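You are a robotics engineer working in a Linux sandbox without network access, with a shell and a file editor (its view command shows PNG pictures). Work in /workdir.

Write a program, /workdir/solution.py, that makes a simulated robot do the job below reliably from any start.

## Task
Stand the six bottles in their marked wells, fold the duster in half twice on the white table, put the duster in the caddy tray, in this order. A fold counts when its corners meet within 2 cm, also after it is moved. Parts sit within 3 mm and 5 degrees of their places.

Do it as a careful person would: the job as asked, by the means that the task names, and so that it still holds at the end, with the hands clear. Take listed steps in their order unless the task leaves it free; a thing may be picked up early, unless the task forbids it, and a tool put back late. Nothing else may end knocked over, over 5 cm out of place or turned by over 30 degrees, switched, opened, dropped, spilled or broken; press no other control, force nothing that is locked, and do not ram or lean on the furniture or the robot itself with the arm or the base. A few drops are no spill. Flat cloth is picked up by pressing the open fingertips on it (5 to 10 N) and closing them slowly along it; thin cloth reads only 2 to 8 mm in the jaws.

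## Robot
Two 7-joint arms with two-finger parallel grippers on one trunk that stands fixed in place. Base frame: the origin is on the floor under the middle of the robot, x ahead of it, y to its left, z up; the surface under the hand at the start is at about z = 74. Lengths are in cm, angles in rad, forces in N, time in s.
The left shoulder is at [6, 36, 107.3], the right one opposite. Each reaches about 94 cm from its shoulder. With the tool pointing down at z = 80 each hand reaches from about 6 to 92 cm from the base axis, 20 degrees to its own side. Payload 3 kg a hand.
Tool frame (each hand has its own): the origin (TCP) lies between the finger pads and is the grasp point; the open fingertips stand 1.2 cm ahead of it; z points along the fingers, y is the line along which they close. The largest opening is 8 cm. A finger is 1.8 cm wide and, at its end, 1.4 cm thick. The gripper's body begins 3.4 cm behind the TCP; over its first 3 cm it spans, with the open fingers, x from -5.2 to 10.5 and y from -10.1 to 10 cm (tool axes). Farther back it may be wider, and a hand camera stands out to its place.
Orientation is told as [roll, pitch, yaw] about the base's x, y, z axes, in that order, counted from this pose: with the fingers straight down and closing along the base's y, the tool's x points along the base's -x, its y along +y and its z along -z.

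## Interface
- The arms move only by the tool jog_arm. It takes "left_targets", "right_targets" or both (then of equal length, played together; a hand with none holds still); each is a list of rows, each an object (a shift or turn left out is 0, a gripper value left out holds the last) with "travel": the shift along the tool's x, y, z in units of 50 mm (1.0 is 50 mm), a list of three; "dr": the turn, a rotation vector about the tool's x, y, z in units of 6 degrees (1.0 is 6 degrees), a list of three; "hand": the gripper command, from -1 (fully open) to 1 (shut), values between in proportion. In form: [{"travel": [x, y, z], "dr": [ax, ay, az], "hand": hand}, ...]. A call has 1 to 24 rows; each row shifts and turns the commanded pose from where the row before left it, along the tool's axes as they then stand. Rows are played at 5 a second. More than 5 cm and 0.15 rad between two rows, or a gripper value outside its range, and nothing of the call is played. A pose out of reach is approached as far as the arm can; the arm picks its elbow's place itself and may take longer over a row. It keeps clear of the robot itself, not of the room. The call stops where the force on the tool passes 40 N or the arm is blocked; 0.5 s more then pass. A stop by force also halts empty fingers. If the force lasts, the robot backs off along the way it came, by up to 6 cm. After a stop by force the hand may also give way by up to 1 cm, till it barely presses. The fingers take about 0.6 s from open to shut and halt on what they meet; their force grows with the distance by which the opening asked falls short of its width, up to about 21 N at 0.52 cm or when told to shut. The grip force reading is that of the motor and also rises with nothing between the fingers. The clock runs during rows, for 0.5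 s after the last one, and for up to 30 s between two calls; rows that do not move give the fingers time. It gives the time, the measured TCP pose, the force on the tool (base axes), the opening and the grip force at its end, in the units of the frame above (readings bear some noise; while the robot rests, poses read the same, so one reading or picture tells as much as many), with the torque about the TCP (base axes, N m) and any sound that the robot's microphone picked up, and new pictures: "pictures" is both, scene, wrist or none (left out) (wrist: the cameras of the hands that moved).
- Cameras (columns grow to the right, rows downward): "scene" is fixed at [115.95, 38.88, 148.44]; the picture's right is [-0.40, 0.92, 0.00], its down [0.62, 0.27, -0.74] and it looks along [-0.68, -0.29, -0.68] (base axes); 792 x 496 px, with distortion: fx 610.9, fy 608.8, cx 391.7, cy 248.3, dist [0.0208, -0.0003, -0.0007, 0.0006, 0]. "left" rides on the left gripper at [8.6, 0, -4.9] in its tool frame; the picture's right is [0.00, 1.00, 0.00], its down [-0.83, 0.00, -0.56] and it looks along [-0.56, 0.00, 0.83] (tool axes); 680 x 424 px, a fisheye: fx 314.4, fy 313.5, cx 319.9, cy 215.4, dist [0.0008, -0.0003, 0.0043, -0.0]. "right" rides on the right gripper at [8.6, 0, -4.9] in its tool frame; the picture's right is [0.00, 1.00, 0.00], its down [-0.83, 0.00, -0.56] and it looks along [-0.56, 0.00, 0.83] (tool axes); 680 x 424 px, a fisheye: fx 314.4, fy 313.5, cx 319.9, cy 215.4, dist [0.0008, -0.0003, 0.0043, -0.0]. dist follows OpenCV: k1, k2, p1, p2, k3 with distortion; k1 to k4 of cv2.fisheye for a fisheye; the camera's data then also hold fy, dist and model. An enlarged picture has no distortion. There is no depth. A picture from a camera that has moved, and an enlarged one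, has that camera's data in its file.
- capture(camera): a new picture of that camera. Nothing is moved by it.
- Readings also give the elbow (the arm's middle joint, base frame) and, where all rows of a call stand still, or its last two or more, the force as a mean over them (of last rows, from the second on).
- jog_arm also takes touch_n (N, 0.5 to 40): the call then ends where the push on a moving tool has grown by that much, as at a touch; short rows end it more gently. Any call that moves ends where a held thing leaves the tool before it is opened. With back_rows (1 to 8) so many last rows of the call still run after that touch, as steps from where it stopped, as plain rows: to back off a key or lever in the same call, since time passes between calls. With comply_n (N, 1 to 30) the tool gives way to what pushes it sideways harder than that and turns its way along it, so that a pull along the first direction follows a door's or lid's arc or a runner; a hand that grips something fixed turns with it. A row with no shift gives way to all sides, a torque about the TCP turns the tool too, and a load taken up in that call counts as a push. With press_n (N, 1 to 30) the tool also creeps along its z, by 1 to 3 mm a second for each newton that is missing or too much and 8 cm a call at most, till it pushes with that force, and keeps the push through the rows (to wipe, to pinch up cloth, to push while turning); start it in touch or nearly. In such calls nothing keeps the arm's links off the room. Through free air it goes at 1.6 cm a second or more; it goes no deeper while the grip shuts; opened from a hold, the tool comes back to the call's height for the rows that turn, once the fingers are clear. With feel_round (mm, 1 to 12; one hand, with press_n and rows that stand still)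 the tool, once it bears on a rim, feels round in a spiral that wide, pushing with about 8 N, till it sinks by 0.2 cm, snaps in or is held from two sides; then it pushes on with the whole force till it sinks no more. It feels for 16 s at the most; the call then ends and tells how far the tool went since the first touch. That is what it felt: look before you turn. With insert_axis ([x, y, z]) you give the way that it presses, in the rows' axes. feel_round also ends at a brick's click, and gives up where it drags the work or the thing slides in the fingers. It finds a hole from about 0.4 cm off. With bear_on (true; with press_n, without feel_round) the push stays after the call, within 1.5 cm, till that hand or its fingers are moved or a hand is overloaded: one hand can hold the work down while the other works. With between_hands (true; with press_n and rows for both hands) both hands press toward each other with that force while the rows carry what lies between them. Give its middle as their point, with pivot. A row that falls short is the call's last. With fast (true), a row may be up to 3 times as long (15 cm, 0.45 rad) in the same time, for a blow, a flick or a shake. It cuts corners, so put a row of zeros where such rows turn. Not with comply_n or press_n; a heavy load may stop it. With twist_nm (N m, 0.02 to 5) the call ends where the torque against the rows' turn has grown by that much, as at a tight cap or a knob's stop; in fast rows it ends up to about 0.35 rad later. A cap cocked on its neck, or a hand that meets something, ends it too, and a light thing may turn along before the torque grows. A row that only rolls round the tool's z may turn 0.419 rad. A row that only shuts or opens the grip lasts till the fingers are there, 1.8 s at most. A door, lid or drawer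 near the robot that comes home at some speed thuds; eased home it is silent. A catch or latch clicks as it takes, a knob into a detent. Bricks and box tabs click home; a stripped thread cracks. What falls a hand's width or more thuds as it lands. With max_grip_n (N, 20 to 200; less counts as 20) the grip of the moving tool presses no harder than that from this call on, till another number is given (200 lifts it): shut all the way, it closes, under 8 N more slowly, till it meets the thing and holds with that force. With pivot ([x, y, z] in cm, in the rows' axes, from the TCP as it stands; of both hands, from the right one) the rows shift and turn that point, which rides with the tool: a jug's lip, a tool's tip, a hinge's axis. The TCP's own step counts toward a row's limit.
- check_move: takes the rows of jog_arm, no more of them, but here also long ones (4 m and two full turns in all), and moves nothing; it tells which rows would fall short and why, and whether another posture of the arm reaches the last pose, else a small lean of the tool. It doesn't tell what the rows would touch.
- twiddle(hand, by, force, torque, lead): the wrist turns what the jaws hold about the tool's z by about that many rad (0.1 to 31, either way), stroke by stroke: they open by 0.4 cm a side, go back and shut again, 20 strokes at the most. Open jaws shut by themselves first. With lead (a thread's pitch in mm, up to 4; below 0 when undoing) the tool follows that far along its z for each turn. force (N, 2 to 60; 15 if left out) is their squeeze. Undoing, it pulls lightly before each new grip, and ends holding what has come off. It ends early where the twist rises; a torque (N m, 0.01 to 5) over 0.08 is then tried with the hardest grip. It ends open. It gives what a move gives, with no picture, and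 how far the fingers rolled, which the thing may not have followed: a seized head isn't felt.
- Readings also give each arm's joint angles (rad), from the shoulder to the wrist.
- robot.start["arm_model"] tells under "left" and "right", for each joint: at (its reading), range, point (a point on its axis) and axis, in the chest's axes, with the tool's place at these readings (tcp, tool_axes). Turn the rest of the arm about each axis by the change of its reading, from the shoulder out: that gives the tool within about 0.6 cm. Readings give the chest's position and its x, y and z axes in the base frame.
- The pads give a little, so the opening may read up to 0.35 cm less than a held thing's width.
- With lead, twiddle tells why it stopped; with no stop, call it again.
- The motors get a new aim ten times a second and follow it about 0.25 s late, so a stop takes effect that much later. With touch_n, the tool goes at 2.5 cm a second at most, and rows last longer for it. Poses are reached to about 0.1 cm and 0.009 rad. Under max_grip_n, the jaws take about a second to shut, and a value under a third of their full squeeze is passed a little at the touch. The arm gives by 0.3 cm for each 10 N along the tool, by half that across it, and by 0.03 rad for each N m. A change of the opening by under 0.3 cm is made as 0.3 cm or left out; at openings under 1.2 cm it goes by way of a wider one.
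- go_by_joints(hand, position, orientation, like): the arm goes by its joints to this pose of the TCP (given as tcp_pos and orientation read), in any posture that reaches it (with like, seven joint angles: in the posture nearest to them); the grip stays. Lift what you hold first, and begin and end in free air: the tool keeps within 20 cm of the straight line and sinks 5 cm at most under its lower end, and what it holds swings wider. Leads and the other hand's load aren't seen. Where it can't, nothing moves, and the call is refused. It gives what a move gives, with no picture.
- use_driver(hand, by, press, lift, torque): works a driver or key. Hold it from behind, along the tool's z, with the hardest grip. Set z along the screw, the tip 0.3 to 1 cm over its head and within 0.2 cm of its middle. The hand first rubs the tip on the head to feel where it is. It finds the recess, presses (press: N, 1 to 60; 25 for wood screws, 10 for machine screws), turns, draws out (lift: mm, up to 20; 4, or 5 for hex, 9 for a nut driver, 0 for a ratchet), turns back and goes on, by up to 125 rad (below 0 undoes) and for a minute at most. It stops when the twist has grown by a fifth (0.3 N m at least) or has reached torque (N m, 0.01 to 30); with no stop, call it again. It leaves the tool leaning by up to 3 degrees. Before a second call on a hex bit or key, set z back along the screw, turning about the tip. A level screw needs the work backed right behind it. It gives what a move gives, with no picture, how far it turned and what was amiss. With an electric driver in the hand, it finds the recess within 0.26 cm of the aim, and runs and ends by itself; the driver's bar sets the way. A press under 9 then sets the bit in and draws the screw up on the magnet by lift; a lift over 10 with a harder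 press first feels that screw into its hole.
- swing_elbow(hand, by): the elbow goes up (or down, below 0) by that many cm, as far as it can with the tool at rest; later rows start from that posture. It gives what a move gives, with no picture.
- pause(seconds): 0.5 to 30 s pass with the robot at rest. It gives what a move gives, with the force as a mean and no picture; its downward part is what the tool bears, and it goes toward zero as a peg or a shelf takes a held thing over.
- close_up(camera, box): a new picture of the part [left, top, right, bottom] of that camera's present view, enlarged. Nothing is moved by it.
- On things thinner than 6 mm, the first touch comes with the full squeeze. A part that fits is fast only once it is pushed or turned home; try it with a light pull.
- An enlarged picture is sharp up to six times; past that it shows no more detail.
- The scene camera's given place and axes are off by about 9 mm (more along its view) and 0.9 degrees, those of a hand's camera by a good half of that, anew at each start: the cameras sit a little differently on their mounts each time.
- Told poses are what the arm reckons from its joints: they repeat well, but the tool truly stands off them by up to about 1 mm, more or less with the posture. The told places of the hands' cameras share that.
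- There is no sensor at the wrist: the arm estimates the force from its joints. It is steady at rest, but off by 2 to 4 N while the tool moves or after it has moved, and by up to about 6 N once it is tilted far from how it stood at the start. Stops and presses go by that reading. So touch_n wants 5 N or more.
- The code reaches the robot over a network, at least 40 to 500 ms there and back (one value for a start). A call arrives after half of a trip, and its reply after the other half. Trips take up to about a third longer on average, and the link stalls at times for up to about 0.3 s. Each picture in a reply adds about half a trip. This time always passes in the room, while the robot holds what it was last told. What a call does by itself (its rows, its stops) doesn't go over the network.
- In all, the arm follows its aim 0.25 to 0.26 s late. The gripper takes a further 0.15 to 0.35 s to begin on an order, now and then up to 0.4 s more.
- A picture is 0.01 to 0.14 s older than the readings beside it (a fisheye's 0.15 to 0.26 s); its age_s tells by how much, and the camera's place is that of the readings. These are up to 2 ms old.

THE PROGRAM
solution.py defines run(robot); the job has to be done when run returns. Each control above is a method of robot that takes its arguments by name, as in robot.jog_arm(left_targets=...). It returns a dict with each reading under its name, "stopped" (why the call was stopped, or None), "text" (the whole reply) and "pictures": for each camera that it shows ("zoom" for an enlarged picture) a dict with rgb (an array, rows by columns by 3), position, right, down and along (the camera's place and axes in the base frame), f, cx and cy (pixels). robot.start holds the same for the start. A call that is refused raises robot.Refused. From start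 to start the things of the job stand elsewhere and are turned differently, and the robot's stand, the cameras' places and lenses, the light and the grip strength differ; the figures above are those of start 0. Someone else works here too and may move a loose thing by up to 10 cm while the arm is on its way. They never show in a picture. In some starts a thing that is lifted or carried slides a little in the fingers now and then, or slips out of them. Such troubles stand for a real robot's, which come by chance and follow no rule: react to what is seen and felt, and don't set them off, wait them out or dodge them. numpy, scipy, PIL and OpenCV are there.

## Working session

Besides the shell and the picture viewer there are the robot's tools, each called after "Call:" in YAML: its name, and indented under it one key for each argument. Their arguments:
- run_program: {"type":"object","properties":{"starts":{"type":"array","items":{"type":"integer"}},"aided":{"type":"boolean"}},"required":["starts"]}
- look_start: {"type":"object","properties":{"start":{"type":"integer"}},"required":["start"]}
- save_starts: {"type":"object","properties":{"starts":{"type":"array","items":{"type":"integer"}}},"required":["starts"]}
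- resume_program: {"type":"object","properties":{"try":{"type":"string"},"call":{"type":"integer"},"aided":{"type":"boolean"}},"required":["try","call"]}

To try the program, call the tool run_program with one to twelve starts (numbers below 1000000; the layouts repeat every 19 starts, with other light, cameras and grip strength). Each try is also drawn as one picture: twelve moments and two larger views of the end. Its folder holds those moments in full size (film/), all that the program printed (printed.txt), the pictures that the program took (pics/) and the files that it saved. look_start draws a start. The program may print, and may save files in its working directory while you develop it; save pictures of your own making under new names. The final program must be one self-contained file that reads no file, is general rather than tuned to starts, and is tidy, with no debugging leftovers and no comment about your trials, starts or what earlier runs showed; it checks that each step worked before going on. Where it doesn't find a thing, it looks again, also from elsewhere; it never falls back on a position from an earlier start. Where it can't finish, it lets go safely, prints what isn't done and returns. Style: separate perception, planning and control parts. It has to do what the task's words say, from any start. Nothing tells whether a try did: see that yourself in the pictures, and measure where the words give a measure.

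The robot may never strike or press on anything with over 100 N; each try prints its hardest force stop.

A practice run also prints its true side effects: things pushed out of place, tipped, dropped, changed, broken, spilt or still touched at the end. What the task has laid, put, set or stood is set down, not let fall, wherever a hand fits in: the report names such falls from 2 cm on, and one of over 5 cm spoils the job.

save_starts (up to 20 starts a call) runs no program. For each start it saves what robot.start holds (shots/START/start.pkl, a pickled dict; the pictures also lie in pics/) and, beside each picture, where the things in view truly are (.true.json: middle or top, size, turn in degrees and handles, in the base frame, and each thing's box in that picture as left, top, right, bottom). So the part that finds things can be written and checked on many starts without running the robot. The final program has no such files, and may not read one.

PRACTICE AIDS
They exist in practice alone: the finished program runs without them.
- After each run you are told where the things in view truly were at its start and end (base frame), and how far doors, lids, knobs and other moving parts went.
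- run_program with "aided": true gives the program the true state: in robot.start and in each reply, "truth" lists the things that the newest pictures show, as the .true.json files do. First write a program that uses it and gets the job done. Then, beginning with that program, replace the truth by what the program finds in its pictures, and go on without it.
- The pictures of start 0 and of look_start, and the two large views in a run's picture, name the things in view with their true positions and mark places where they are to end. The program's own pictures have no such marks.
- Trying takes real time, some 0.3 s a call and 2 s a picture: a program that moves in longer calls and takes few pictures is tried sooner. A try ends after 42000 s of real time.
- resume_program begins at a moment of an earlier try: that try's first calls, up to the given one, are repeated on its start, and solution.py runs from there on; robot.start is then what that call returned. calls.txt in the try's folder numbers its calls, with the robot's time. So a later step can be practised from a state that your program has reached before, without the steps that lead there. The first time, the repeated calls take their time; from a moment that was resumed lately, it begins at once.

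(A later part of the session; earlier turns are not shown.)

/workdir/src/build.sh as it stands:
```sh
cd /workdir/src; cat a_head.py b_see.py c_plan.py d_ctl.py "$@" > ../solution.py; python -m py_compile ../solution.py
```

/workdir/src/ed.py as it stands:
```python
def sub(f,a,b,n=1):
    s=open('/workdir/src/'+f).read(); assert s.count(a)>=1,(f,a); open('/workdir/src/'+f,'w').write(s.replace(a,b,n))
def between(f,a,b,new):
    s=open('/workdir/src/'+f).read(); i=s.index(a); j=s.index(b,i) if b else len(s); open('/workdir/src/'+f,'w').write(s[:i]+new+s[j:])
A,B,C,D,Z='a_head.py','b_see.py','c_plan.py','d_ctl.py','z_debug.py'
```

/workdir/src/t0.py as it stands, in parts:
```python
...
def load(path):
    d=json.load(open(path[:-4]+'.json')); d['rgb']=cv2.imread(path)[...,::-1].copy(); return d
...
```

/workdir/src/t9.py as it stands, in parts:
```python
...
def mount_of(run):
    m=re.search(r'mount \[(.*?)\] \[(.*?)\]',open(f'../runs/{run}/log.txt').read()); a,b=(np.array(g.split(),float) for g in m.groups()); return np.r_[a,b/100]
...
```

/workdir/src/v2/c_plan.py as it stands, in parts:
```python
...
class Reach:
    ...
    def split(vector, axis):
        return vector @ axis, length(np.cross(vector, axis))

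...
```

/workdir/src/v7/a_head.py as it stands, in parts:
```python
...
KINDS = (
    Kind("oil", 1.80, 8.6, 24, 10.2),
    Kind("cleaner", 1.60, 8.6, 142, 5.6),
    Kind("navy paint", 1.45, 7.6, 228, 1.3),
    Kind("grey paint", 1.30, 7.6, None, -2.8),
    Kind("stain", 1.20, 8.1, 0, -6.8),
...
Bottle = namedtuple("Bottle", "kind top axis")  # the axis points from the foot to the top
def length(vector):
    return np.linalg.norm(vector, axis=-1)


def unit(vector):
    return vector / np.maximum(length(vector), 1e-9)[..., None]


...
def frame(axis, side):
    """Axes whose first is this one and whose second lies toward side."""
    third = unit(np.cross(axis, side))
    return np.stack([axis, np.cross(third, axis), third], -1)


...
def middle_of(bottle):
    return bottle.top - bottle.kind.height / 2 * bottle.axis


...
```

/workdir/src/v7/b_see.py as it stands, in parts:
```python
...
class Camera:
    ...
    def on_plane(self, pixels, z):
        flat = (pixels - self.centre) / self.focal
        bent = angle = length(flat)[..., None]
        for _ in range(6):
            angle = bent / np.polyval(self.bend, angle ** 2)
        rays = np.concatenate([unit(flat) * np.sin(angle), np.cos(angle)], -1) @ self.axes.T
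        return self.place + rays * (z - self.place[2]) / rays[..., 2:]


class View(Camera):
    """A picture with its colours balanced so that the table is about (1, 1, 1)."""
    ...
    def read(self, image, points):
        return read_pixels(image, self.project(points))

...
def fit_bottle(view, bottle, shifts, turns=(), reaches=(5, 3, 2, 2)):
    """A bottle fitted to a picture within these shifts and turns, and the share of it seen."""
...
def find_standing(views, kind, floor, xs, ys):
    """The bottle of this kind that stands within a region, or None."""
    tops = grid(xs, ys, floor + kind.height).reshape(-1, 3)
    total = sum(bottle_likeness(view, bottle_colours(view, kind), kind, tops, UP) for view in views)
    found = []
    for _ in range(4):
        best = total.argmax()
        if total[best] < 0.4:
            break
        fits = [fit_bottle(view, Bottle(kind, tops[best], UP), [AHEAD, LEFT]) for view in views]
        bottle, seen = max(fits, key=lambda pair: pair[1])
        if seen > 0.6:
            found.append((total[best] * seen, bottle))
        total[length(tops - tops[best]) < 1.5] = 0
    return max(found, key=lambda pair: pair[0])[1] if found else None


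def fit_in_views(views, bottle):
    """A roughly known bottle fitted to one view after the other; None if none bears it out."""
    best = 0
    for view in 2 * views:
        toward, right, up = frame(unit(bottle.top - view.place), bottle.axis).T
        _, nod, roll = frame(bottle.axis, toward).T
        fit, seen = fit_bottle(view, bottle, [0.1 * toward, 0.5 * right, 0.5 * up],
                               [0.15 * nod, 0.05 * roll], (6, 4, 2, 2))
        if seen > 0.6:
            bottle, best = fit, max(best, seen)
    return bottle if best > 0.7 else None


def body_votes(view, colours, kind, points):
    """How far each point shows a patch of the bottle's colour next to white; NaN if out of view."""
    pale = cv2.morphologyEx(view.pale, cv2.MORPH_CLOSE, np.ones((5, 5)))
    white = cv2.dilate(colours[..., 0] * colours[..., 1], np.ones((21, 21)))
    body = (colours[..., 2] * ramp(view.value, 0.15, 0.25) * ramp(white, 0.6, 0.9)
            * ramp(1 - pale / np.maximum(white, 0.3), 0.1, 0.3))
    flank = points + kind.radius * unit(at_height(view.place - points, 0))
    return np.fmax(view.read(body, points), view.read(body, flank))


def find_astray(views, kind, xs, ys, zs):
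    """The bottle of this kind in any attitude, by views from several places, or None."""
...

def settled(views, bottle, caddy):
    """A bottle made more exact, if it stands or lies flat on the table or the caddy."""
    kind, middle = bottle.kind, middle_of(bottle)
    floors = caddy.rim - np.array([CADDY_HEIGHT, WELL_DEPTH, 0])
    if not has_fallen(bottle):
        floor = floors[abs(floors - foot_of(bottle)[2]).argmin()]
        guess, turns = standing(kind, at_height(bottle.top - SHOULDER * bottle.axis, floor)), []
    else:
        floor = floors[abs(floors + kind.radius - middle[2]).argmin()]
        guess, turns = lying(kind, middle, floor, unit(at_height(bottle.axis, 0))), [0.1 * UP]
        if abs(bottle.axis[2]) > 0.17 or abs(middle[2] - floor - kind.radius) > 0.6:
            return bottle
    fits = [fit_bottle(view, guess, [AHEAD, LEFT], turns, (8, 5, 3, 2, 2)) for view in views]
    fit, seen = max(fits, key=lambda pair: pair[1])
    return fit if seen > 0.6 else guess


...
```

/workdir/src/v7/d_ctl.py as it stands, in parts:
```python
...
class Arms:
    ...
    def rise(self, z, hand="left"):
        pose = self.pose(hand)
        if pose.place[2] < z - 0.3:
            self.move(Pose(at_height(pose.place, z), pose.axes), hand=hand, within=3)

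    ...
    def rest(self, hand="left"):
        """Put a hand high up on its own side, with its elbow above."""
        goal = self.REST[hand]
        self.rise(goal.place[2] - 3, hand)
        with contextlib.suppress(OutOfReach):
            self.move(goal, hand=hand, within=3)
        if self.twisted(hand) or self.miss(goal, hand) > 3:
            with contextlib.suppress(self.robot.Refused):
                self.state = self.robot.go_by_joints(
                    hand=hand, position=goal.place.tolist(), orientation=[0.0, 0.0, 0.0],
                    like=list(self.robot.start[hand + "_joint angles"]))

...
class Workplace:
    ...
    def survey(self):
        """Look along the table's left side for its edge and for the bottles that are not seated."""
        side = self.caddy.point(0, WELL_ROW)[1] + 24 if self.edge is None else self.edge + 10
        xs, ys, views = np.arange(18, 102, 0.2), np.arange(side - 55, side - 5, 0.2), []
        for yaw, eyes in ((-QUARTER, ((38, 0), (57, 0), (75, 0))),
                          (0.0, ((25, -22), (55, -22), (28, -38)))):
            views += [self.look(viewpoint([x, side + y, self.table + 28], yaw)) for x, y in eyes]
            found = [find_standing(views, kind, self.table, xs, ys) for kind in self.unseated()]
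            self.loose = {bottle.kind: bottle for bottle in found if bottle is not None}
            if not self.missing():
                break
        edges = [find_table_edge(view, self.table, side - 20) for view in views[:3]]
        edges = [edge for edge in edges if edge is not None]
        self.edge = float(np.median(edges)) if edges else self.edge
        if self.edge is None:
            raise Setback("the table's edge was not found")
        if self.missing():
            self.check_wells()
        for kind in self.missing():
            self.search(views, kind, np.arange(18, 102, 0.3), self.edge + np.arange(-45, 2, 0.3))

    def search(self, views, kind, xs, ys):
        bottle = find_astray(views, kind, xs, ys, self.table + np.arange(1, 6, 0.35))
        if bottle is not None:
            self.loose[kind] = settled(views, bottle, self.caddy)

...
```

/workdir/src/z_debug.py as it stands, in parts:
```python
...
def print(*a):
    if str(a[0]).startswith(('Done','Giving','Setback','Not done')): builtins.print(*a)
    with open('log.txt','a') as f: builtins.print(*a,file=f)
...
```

View /workdir/tmp/a.png

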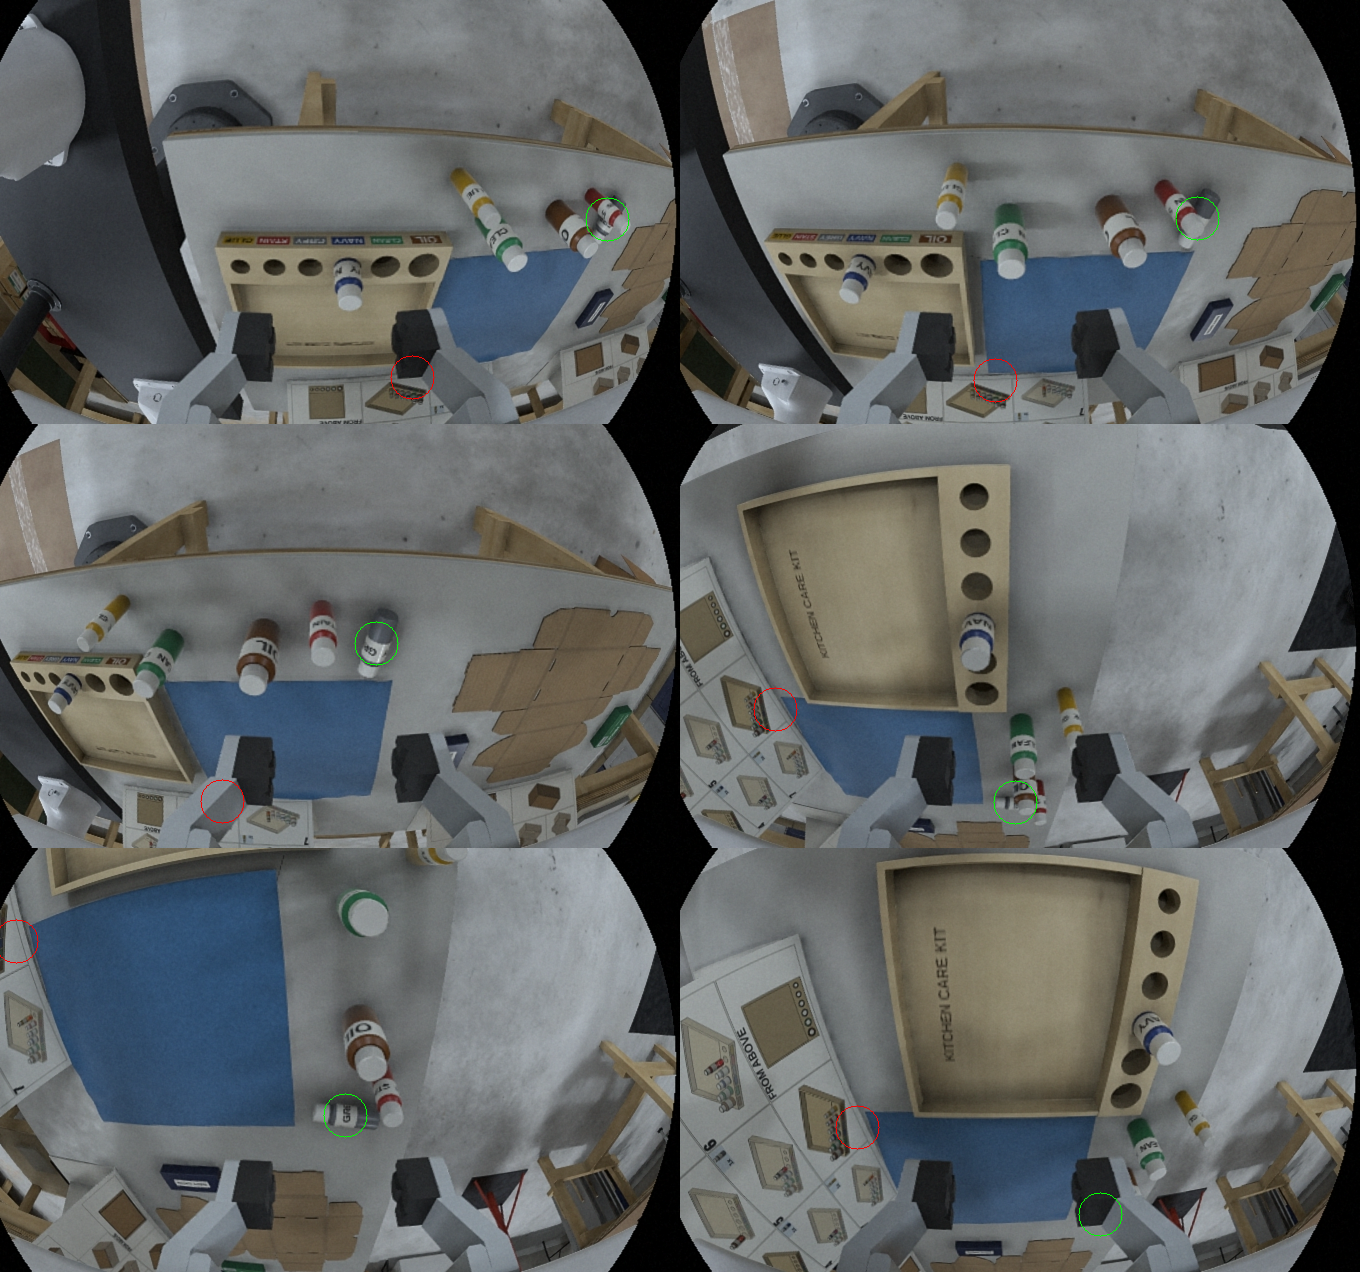

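```bash
cd /workdir && cat runs/046_start104/log.txt | cut -c1-260; ls runs/046_start104; cat runs/046_start104/calls.txt | tail -40 | cut -c1-160
```

```text
[4] rest right [ 48.1  -37.95 111.99] [0.113, -0.424, -0.141, 2.375, -0.063, 1.187, 0.007]
[27] mount [-0.59  0.06 -0.01] [-0.48  1.25  0.45] [39.42  3.29  0.   77.02] [39.5, 3.3, 75.5]
[41] survey edge 27.991979550416445 [0.223, 0.543, -0.154, 1.564, 0.091, 1.045, -1.524]
    oil [69.02 19.61 78.32] [0. 0. 1.] err [ 0.12 -0.09  0.02] tilt 0
    cleaner [57.61 18.65 78.32] [0. 0. 1.] err [-0.09 -0.05  0.02] tilt 0
    navy paint [34.82 24.32 77.82] [0. 0. 1.] err [-0.08  0.02  0.02] tilt 0
    grey paint [83.59 20.69 77.82] [0. 0. 1.] err [ 0.09 -0.01  0.02] tilt 0
    stain [75.04 22.28 78.07] [0. 0. 1.] err [ 0.04 -0.02  0.07] tilt 0
    glue [52.47 23.95 78.32] [0. 0. 1.] err [-0.03 -0.05  0.02] tilt 0
[47] sight navy paint (array([34.78, 24.3 , 78.82]), 'yaw', 0.0, 'z', array([ 0.,  0., -1.])) err [-0.12  0.    0.02] tilt 0
[54] inward [ 0. -5.] to 8.8
[56] took navy paint [-0.01 -0.02 -2.83] [-0.07 -0.03  4.77] 2.86 err [-0.08 -0.03  0.02] tilt 0
[60] held dtop [0.   0.02 0.  ] dfoot [0.   0.01 0.  ] err [-0.09 -0.    0.04] tilt 0 2.86
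[70] lowered True [-0.02 -0.04 -2.37]
[77] sight grey paint (array([83.42, 20.72, 79.17]), 'yaw', 0.0, 'z', array([ 0.,  0., -1.])) err [-0.08  0.02  0.02] tilt 0
[84] inward [ -7.5  -12.99] to 20.3
[86]   stop stopped in row 8 (left hand): the held thing left the tool; the commanded pose is now the  [78.88 13.12 82.63] [0.7, -0.4, -0.9] 0.0
[86] SETBACK ('the hand lost what it held',) [(array([78.88, 13.12, 82.63]), [0.393, 1.002, -0.134, 1.154, 0.126, 0.997, 0.253], 0.0), (array([ 48.08, -37.9 , 111.99]), [0.112, -0.424, -0.14, 2.375, -0.061, 1.187, 0.009], 8.0)]
Setback: the hand lost what it held
[92] rest left [ 49.95  34.   105.93] [0.297, -0.319, -0.239, 2.436, -0.087, 1.016, 0.115]
[126] wells 1 [39.42  3.29  0.   77.02]
[126] survey edge 28.04197955041659 [1.105, -0.485, -0.901, 2.866, -0.328, 0.562, -1.037]
    oil [69.   19.59 78.32] [0. 0. 1.] err [ 0.1  -0.11  0.02] tilt 0
    cleaner [57.58 18.65 78.32] [0. 0. 1.] err [-0.12 -0.05  0.02] tilt 0
    stain [75.16 22.3  78.07] [0. 0. 1.] err [ 0.16 -0.    0.07] tilt 0
    glue [52.45 23.92 78.32] [0. 0. 1.] err [-0.05 -0.08  0.02] tilt 0
    grey paint [ 56.05 -18.63  75.68] [-0.13 -0.85  0.52] err [-24.75 -37.43   0.38] tilt 90
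[154] rest left [ 50.02  33.94 106.03] [0.618, -0.363, -0.543, 2.431, -0.213, 1.03, 0.211]
[154] rescue grey paint None
[159] sight glue (array([52.39, 23.95, 79.82]), 'yaw', 0.0, 'z', array([ 0.,  0., -1.])) err [-0.11 -0.05  0.02] tilt 0
[166] inward [-3.  -5.2] to 9.3
[168] took glue [-0.08 -0.02 -2.8 ] [-0.17  0.01  5.8 ] 1.58 err [-0.07  0.02  0.02] tilt 0
[172] held dtop [0.09 0.   3.06] dfoot [ 0.07 -0.28  3.06] err [-0.23  0.02  0.09] tilt 2 1.58
[182] lowered True [-0.08 -0.09 -2.3 ]
[185]   cannot follow [ 55.92 -19.47  76.2 ] 1.41 [ 0.05  0.29 -0.96]
[185]   cannot follow [ 55.92 -19.47  76.2 ] 1.11 [ 0.13  0.27 -0.96]
[185] rescue grey paint (np.float64(1.5), array([ 55.92, -19.47,  76.2 ]), 1.41, array([ 0.,  0., -1.]), 4.0)
[196] SETBACK ('a pose was out of reach',) [(array([ 61.89, -17.91,  91.17]), [0.831, 1.241, -0.103, 0.469, -0.038, 1.573, -0.777], 3.49), (array([ 48.07, -37.9 , 112.01]), [0.112, -0.424, -0.138, 2.377, -0.061, 1.187, 0.007], 8.0)]
[199] SETBACK ('a pose was out of reach',) [(array([ 61.56, -17.58,  96.2 ]), [0.831, 1.222, -0.122, 0.375, -0.019, 1.676, -0.789], 3.49), (array([ 48.06, -37.9 , 112.02]), [0.112, -0.424, -0.138, 2.377, -0.061, 1.187, 0.007], 8.0)]
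Setback: a pose was out of reach
[203] SETBACK ('a pose was out of reach',) [(array([ 61.34, -17.36,  98.88]), [0.838, 1.134, -0.124, 0.468, -0.023, 1.667, -0.792], 3.98), (array([ 48.06, -37.9 , 112.02]), [0.112, -0.424, -0.138, 2.375, -0.061, 1.187, 0.007], 8.0)]
Giving up, as a pose was out of reach.
Not done: standing the oil bottle in its well, standing the cleaner bottle in its well, standing the grey paint bottle in its well, standing the stain bottle in its well, the first fold, the second fold, putting the duster in the tray.
calls.txt
film
film.png
log.txt
pics
printed.txt
solution.py
52 111.0 s jog_arm
53 113.5 s jog_arm
54 114.9 s jog_arm
55 117.2 s jog_arm
56 118.8 s jog_arm
57 124.8 s jog_arm
58 126.1 s jog_arm
59 150.9 s jog_arm
60 154.1 s jog_arm
61 157.4 s jog_arm
62 158.7 s jog_arm
63 159.9 s jog_arm
64 162.9 s jog_arm
65 164.2 s jog_arm
66 165.6 s jog_arm
67 167.9 s jog_arm
68 170.9 s jog_arm
69 172.2 s jog_arm
70 174.2 s jog_arm
71 176.0 s jog_arm
72 177.4 s jog_arm
73 178.5 s jog_arm
74 182.2 s jog_arm
75 183.6 s jog_arm
76 184.9 s jog_arm
77 185.7 s check_move
78 186.1 s check_move
79 186.4 s check_move
80 189.9 s jog_arm
81 191.3 s jog_arm
82 193.7 s jog_arm
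83 194.7 s jog_arm
84 195.6 s jog_arm
85 196.6 s jog_arm
86 197.6 s jog_arm
87 198.7 s jog_arm
88 199.9 s jog_arm
89 200.9 s jog_arm
90 201.9 s jog_arm
91 202.8 s jog_arm
```

```bash
cd /workdir/src && cat > /tmp/e.py <<'EOF'
from ed import *
between(B,'def fit_in_views(','def body_votes(','''def fit_in_views(views, bottle):
    """A roughly known bottle fitted to one view after the other, and the share each one sees."""
    for view in 2 * views:
        toward, right, up = frame(unit(bottle.top - view.place), bottle.axis).T
        _, nod, roll = frame(bottle.axis, toward).T
        fit, seen = fit_bottle(view, bottle, [0.1 * toward, 0.5 * right, 0.5 * up],
                               [0.15 * nod, 0.05 * roll], (6, 4, 2, 2))
        if seen > 0.6:
            bottle = fit
    return bottle, [fit_bottle(view, bottle, 0.1 * np.eye(3), [], (3, 2))[1] for view in views]


''')
between(B,'    for _ in range(6):\n        if scores.max() < 1.05','def settled(','''    found = []
    for _ in range(12):
        if scores.max() < 1.05:
            break
        best_axis, best_body = np.unravel_index(scores.argmax(), scores.shape)
        alike = np.outer(axes @ axes[best_axis] > 0.8, length(bodies - bodies[best_body]) < 1.5)
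        weights = np.maximum(scores - 0.75 * scores.max(), 0) * alike
        axis, body = unit(weights.sum(1) @ axes), np.average(bodies, 0, weights.sum(0))
        bottle, seen = fit_in_views(views, Bottle(kind, body + depth * axis, axis))
        if max(seen) > 0.7:
            found.append((sum(sorted(seen)[-2:]) + 0.1 * scores.max(), bottle))
        scores[alike] = 0
    return max(found, key=lambda pair: pair[0])[1] if found else None


''')
sub(D,'''        self.rise(goal.place[2] - 3, hand)
        with contextlib.suppress(OutOfReach):
''','''        with contextlib.suppress(OutOfReach):
            self.rise(goal.place[2] - 3, hand)
        with contextlib.suppress(OutOfReach):
''')
sub(D,'self.search(views, kind, np.arange(18, 102, 0.3), self.edge + np.arange(-45, 2, 0.3))','self.search(views, kind, np.arange(23, 102, 0.3), self.edge + np.arange(-45, 2, 0.3))')
EOF
PYTHONPATH=. python /tmp/e.py && cd .. && sh src/build.sh && cd src && cat > t26.py <<'EOF'
from t9 import *
import json,time
np.set_printoptions(precision=2,suppress=True)
num=lambda s:np.array(s.split(),float)
f0=S.fit_in_views
def spy(views,b):
    r,seen=f0(views,b)
    if max(seen)>0.6: print('     cand',middle_of(r).round(1),r.axis.round(2),np.array(seen),round(sum(sorted(seen)[-2:]),2))
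    return r,seen
S.fit_in_views=spy
for run in sys.argv[1:]:
    m=mount_of(run); text=open(f'../runs/{run}/log.txt').read()
    fs=sorted(glob.glob(f'../runs/{run}/pics/*left.png')); P=np.array([json.load(open(f[:-4]+'.json'))['position'] for f in fs])
    edge=float(re.search(r'survey edge (\S+)',text).group(1))
    six=[i for i in range(9,len(fs)-5) if (abs(P[i:i+6,2]-102)<2.5).all() and abs(P[i,0]-38)<2 and abs(P[i+1,0]-57)<2]
    surveys=[s for s in re.findall(r'survey edge.*\n((?:    .*\n)*)',text)][1:]
    print(run,six,len(surveys))
    odd=[]
    for s in surveys:
        for name,mid,ax,err in re.findall(r'    (.*?) \[(.*?)\] \[(.*?)\] (.*)',s):
            if num(ax)[2]<0.99 : odd.append((name,mid,ax,err))
    for i,(name,mid,ax,err) in zip(six,odd):
        k=[k for k in KINDS if k.name==name][0]; print('  ',fs[i][-12:-9],name,mid,ax,err)
        views=[View(load(f),m) for f in fs[i:i+6]]
        t=time.time(); b=find_astray(views,k,np.arange(23,102,.3),edge+np.arange(-45,2,.3),74+np.arange(1,6,.35)); print('   ->',b and (middle_of(b),b.axis),round(time.time()-t),flush=True)
EOF
grep -l "lost what\|not properly" ../runs/04[1-6]*/log.txt ../runs/039*/log.txt; (python t26.py 046_start104 046_start111 043_start28 > ../tmp/o1.txt 2>&1 &) ; python t24.py; cat ../tmp/o1.txt
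```

```text
../runs/041_start2034/log.txt
../runs/041_start24/log.txt
../runs/041_start28/log.txt
../runs/041_start38005/log.txt
../runs/041_start57011/log.txt
../runs/041_start9513/log.txt
../runs/043_start19003/log.txt
../runs/043_start24/log.txt
../runs/043_start28/log.txt
../runs/043_start9513/log.txt
../runs/044_start28/log.txt
../runs/046_start104/log.txt
../runs/046_start111/log.txt
039_start22 148 navy  [29.34 27.91 75.45] | (0.13, 0.03) 7s | (0.13, 0.03) 7s
039_start22 171 navy  [68.34 24.62 75.45] | (0.08, 0.01) 7s | (0.08, 0.01) 7s
039_start22 227 oil [48.54 28.15 75.8 ] | (0.02, 0.01) 8s | (0.02, 0.01) 9s
039_start22 262 oil [48.76 27.92 75.8 ] | (0.04, 0.01) 8s | (0.04, 0.01) 9s
039_start26 082 navy  [41.09 15.92 75.37] | (0.1, 0.01) 7s | (0.1, 0.01) 7s
039_start26 110 navy  [77.89 16.83 77.72] | (0.04, 0.0) 7s | (0.04, 0.0) 7s
039_start26 182 clean [64.34 14.   75.52] | (0.15, 0.01) 7s | (0.15, 0.01) 7s
039_start26 205 clean [74.06 15.05 75.52] | (0.11, 0.03) 7s | (0.11, 0.03) 7s
039_start30 154 oil [63.17 14.11 75.82] | (0.08, 0.02) 8s | (0.08, 0.02) 9s
039_start30 226 glue [ 47.75 -16.57  75.67] | (0.06, 0.0) 11s | (0.06, 0.0) 11s
039_start30 241 glue [ 41.81 -14.22  75.67] | (0.13, 0.01) 10s | (0.13, 0.01) 11s
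039_start30 271 glue [ 41.79 -14.16  75.67] | (0.12, 0.02) 10s | (0.12, 0.02) 11s
039_start30 286 glue [ 36.56 -10.99  75.67] | (0.12, 0.01) 9s | (0.12, 0.01) 10s
039_start30 318 glue [ 36.59 -11.01  75.67] | (0.11, 0.02) 9s | (0.11, 0.02) 10s
039_start30 334 glue [32.43 -6.   75.67] | (0.14, 0.03) 9s | (0.14, 0.03) 10s
039_start30 363 glue [32.51 -6.16 75.67] | (0.23, 0.02) 10s | (0.23, 0.02) 10s
039_start30 376 glue [30.04  0.69 75.67] | (0.09, 0.04) 9s | (0.09, 0.04) 10s
039_start35 100 grey  [69.73  9.13 75.27] | (0.07, 0.03) 9s | (0.07, 0.03) 9s
039_start35 124 oil [77.23 12.48 75.77] | (0.2, 0.02) 7s | (0.2, 0.02) 7s
039_start35 147 oil [77.92 15.13 75.77] | (0.07, 0.01) 7s | (0.07, 0.01) 6s
039_start35 231 oil [82.5  19.85 75.77] | (0.11, 0.01) 7s | (0.11, 0.01) 7s
039_start35 253 oil [68.19 15.26 75.77] | (0.08, 0.01) 6s | (0.08, 0.01) 6s
041_start24 118 oil [64.21 35.42 75.84] | (0.08, 0.02) 7s | (0.08, 0.02) 8s
043_start19003 178 grey  [74.2  19.4  75.26] | (0.11, 0.02) 8s | (0.11, 0.02) 9s
043_start9513 122 oil [55.33  7.81 77.43] | (0.01, 0.01) 7s | (0.01, 0.01) 7s
039_start24 029 navy  [42.26 33.37 77.86] | (0.04, 0.0) 6s | (0.04, 0.0) 6s
039_start24 040 navy  [42.26 33.38 77.86] | (0.04, 0.0) 6s | (0.04, 0.0) 7s
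046_start104 [14] 1
   061 grey paint  56.05 -18.63  75.68 -0.13 -0.85  0.52 err [-24.75 -37.43   0.38] tilt 90
     cand [ 56.  -18.6  75.7] [-0.15 -0.85  0.51] [0.67 0.6  0.   0.76 0.25 0.4 ] 1.43
     cand [80.7 18.8 75.4] [-0.18 -0.98  0.02] [0.67 0.44 0.86 0.65 1.   0.03] 1.86
   -> (array([80.67, 18.78, 75.38]), array([-0.18, -0.98,  0.02])) 25
046_start111 [14] 1
   061 stain 65.04 16.51 75.21 -0.48 -0.87  0.   err [ 0.14 -0.09  0.01] tilt 90
     cand [65.  16.6 75.2] [-0.47 -0.88  0.  ] [0.98 0.97 0.78 1.   1.   0.98] 2.0
     cand [65.  16.6 75.2] [-0.47 -0.88  0.  ] [0.98 0.97 0.81 1.   1.   0.98] 2.0
     cand [65.  16.6 75.2] [-0.47 -0.88  0.  ] [0.97 0.97 0.78 1.   1.   0.98] 2.0
     cand [65.  16.6 75.2] [-0.47 -0.88  0.  ] [0.98 0.97 0.79 1.   1.   0.98] 2.0
     cand [64.9 16.6 75.3] [-0.47 -0.88  0.  ] [0.97 0.95 0.81 1.   1.   0.98] 2.0
     cand [65.  16.6 75.2] [-0.47 -0.88  0.  ] [0.97 0.97 0.79 1.   1.   0.98] 2.0
   -> (array([64.97, 16.59, 75.23]), array([-0.47, -0.88,  0.  ])) 14
043_start28 [18, 38, 48, 56, 64] 5
   093 grey paint  54.93 -18.72  74.93 -0.03 -0.82  0.57 err [ 28.43 -43.82  -0.37] tilt 90
     cand [26.4 25.2 75.4] [ 0.73 -0.68  0.01] [1.   1.   0.44 1.   0.   1.  ] 2.0
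     cand [26.4 25.2 75.4] [ 0.73 -0.68  0.01] [1.   1.   0.44 1.   0.   1.  ] 2.0
     cand [26.4 25.2 75.4] [ 0.73 -0.68  0.01] [0.95 0.98 0.38 0.98 0.   1.  ] 1.98
     cand [26.4 25.2 75.4] [ 0.73 -0.68  0.01] [0.95 0.98 0.41 1.   0.   1.  ] 2.0
     cand [26.4 25.2 75.3] [ 0.73 -0.68  0.01] [0.97 1.   0.44 1.   0.   1.  ] 2.0
     cand [ 55.9 -18.4  75.6] [-0.09 -0.91  0.41] [0.17 0.33 0.21 0.75 0.22 0.59] 1.33
   -> (array([26.44, 25.23, 75.36]), array([ 0.73, -0.68,  0.01])) 25
```

```bash
cd /workdir && pgrep -af python | head; cat tmp/o1.txt | tail -5; diff src/v7/b_see.py src/b_see.py; diff src/v7/d_ctl.py src/d_ctl.py; wc -l solution.py; tail -5 solution.py
```

```text
     cand [26.4 25.2 75.4] [ 0.73 -0.68  0.01] [0.95 0.98 0.38 0.98 0.   1.  ] 1.98
     cand [26.4 25.2 75.4] [ 0.73 -0.68  0.01] [0.95 0.98 0.41 1.   0.   1.  ] 2.0
     cand [26.4 25.2 75.3] [ 0.73 -0.68  0.01] [0.97 1.   0.44 1.   0.   1.  ] 2.0
     cand [ 55.9 -18.4  75.6] [-0.09 -0.91  0.41] [0.17 0.33 0.21 0.75 0.22 0.59] 1.33
   -> (array([26.44, 25.23, 75.36]), array([ 0.73, -0.68,  0.01])) 25
282,283c282
<     """A roughly known bottle fitted to one view after the other; None if none bears it out."""
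<     best = 0
---
>     """A roughly known bottle fitted to one view after the other, and the share each one sees."""
290,291c289,290
<             bottle, best = fit, max(best, seen)
<     return bottle if best > 0.7 else None
---
>             bottle = fit
>     return bottle, [fit_bottle(view, bottle, 0.1 * np.eye(3), [], (3, 2))[1] for view in views]
315c314,315
<     for _ in range(6):
---
>     found = []
>     for _ in range(12):
322,324c322,324
<         bottle = fit_in_views(views, Bottle(kind, body + depth * axis, axis))
<         if bottle is not None:
<             return bottle
---
>         bottle, seen = fit_in_views(views, Bottle(kind, body + depth * axis, axis))
>         if max(seen) > 0.7:
>             found.append((sum(sorted(seen)[-2:]) + 0.1 * scores.max(), bottle))
326c326
<     return None
---
>     return max(found, key=lambda pair: pair[0])[1] if found else None
131c131,132
<         self.rise(goal.place[2] - 3, hand)
---
>         with contextlib.suppress(OutOfReach):
>             self.rise(goal.place[2] - 3, hand)
231c232
<             self.search(views, kind, np.arange(18, 102, 0.3), self.edge + np.arange(-45, 2, 0.3))
---
>             self.search(views, kind, np.arange(23, 102, 0.3), self.edge + np.arange(-45, 2, 0.3))
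1651 solution.py
    undone += duster.STEPS[duster.steps_done:]
    if undone:
        print(f"Not done: {', '.join(undone)}.")
    else:
        print("Done: the bottles stand in their wells and the folded duster lies in the tray.")
```

```bash
cd /workdir && sh src/build.sh z_debug.py && python -c "import solution" && echo ok
```

```text
ok
```

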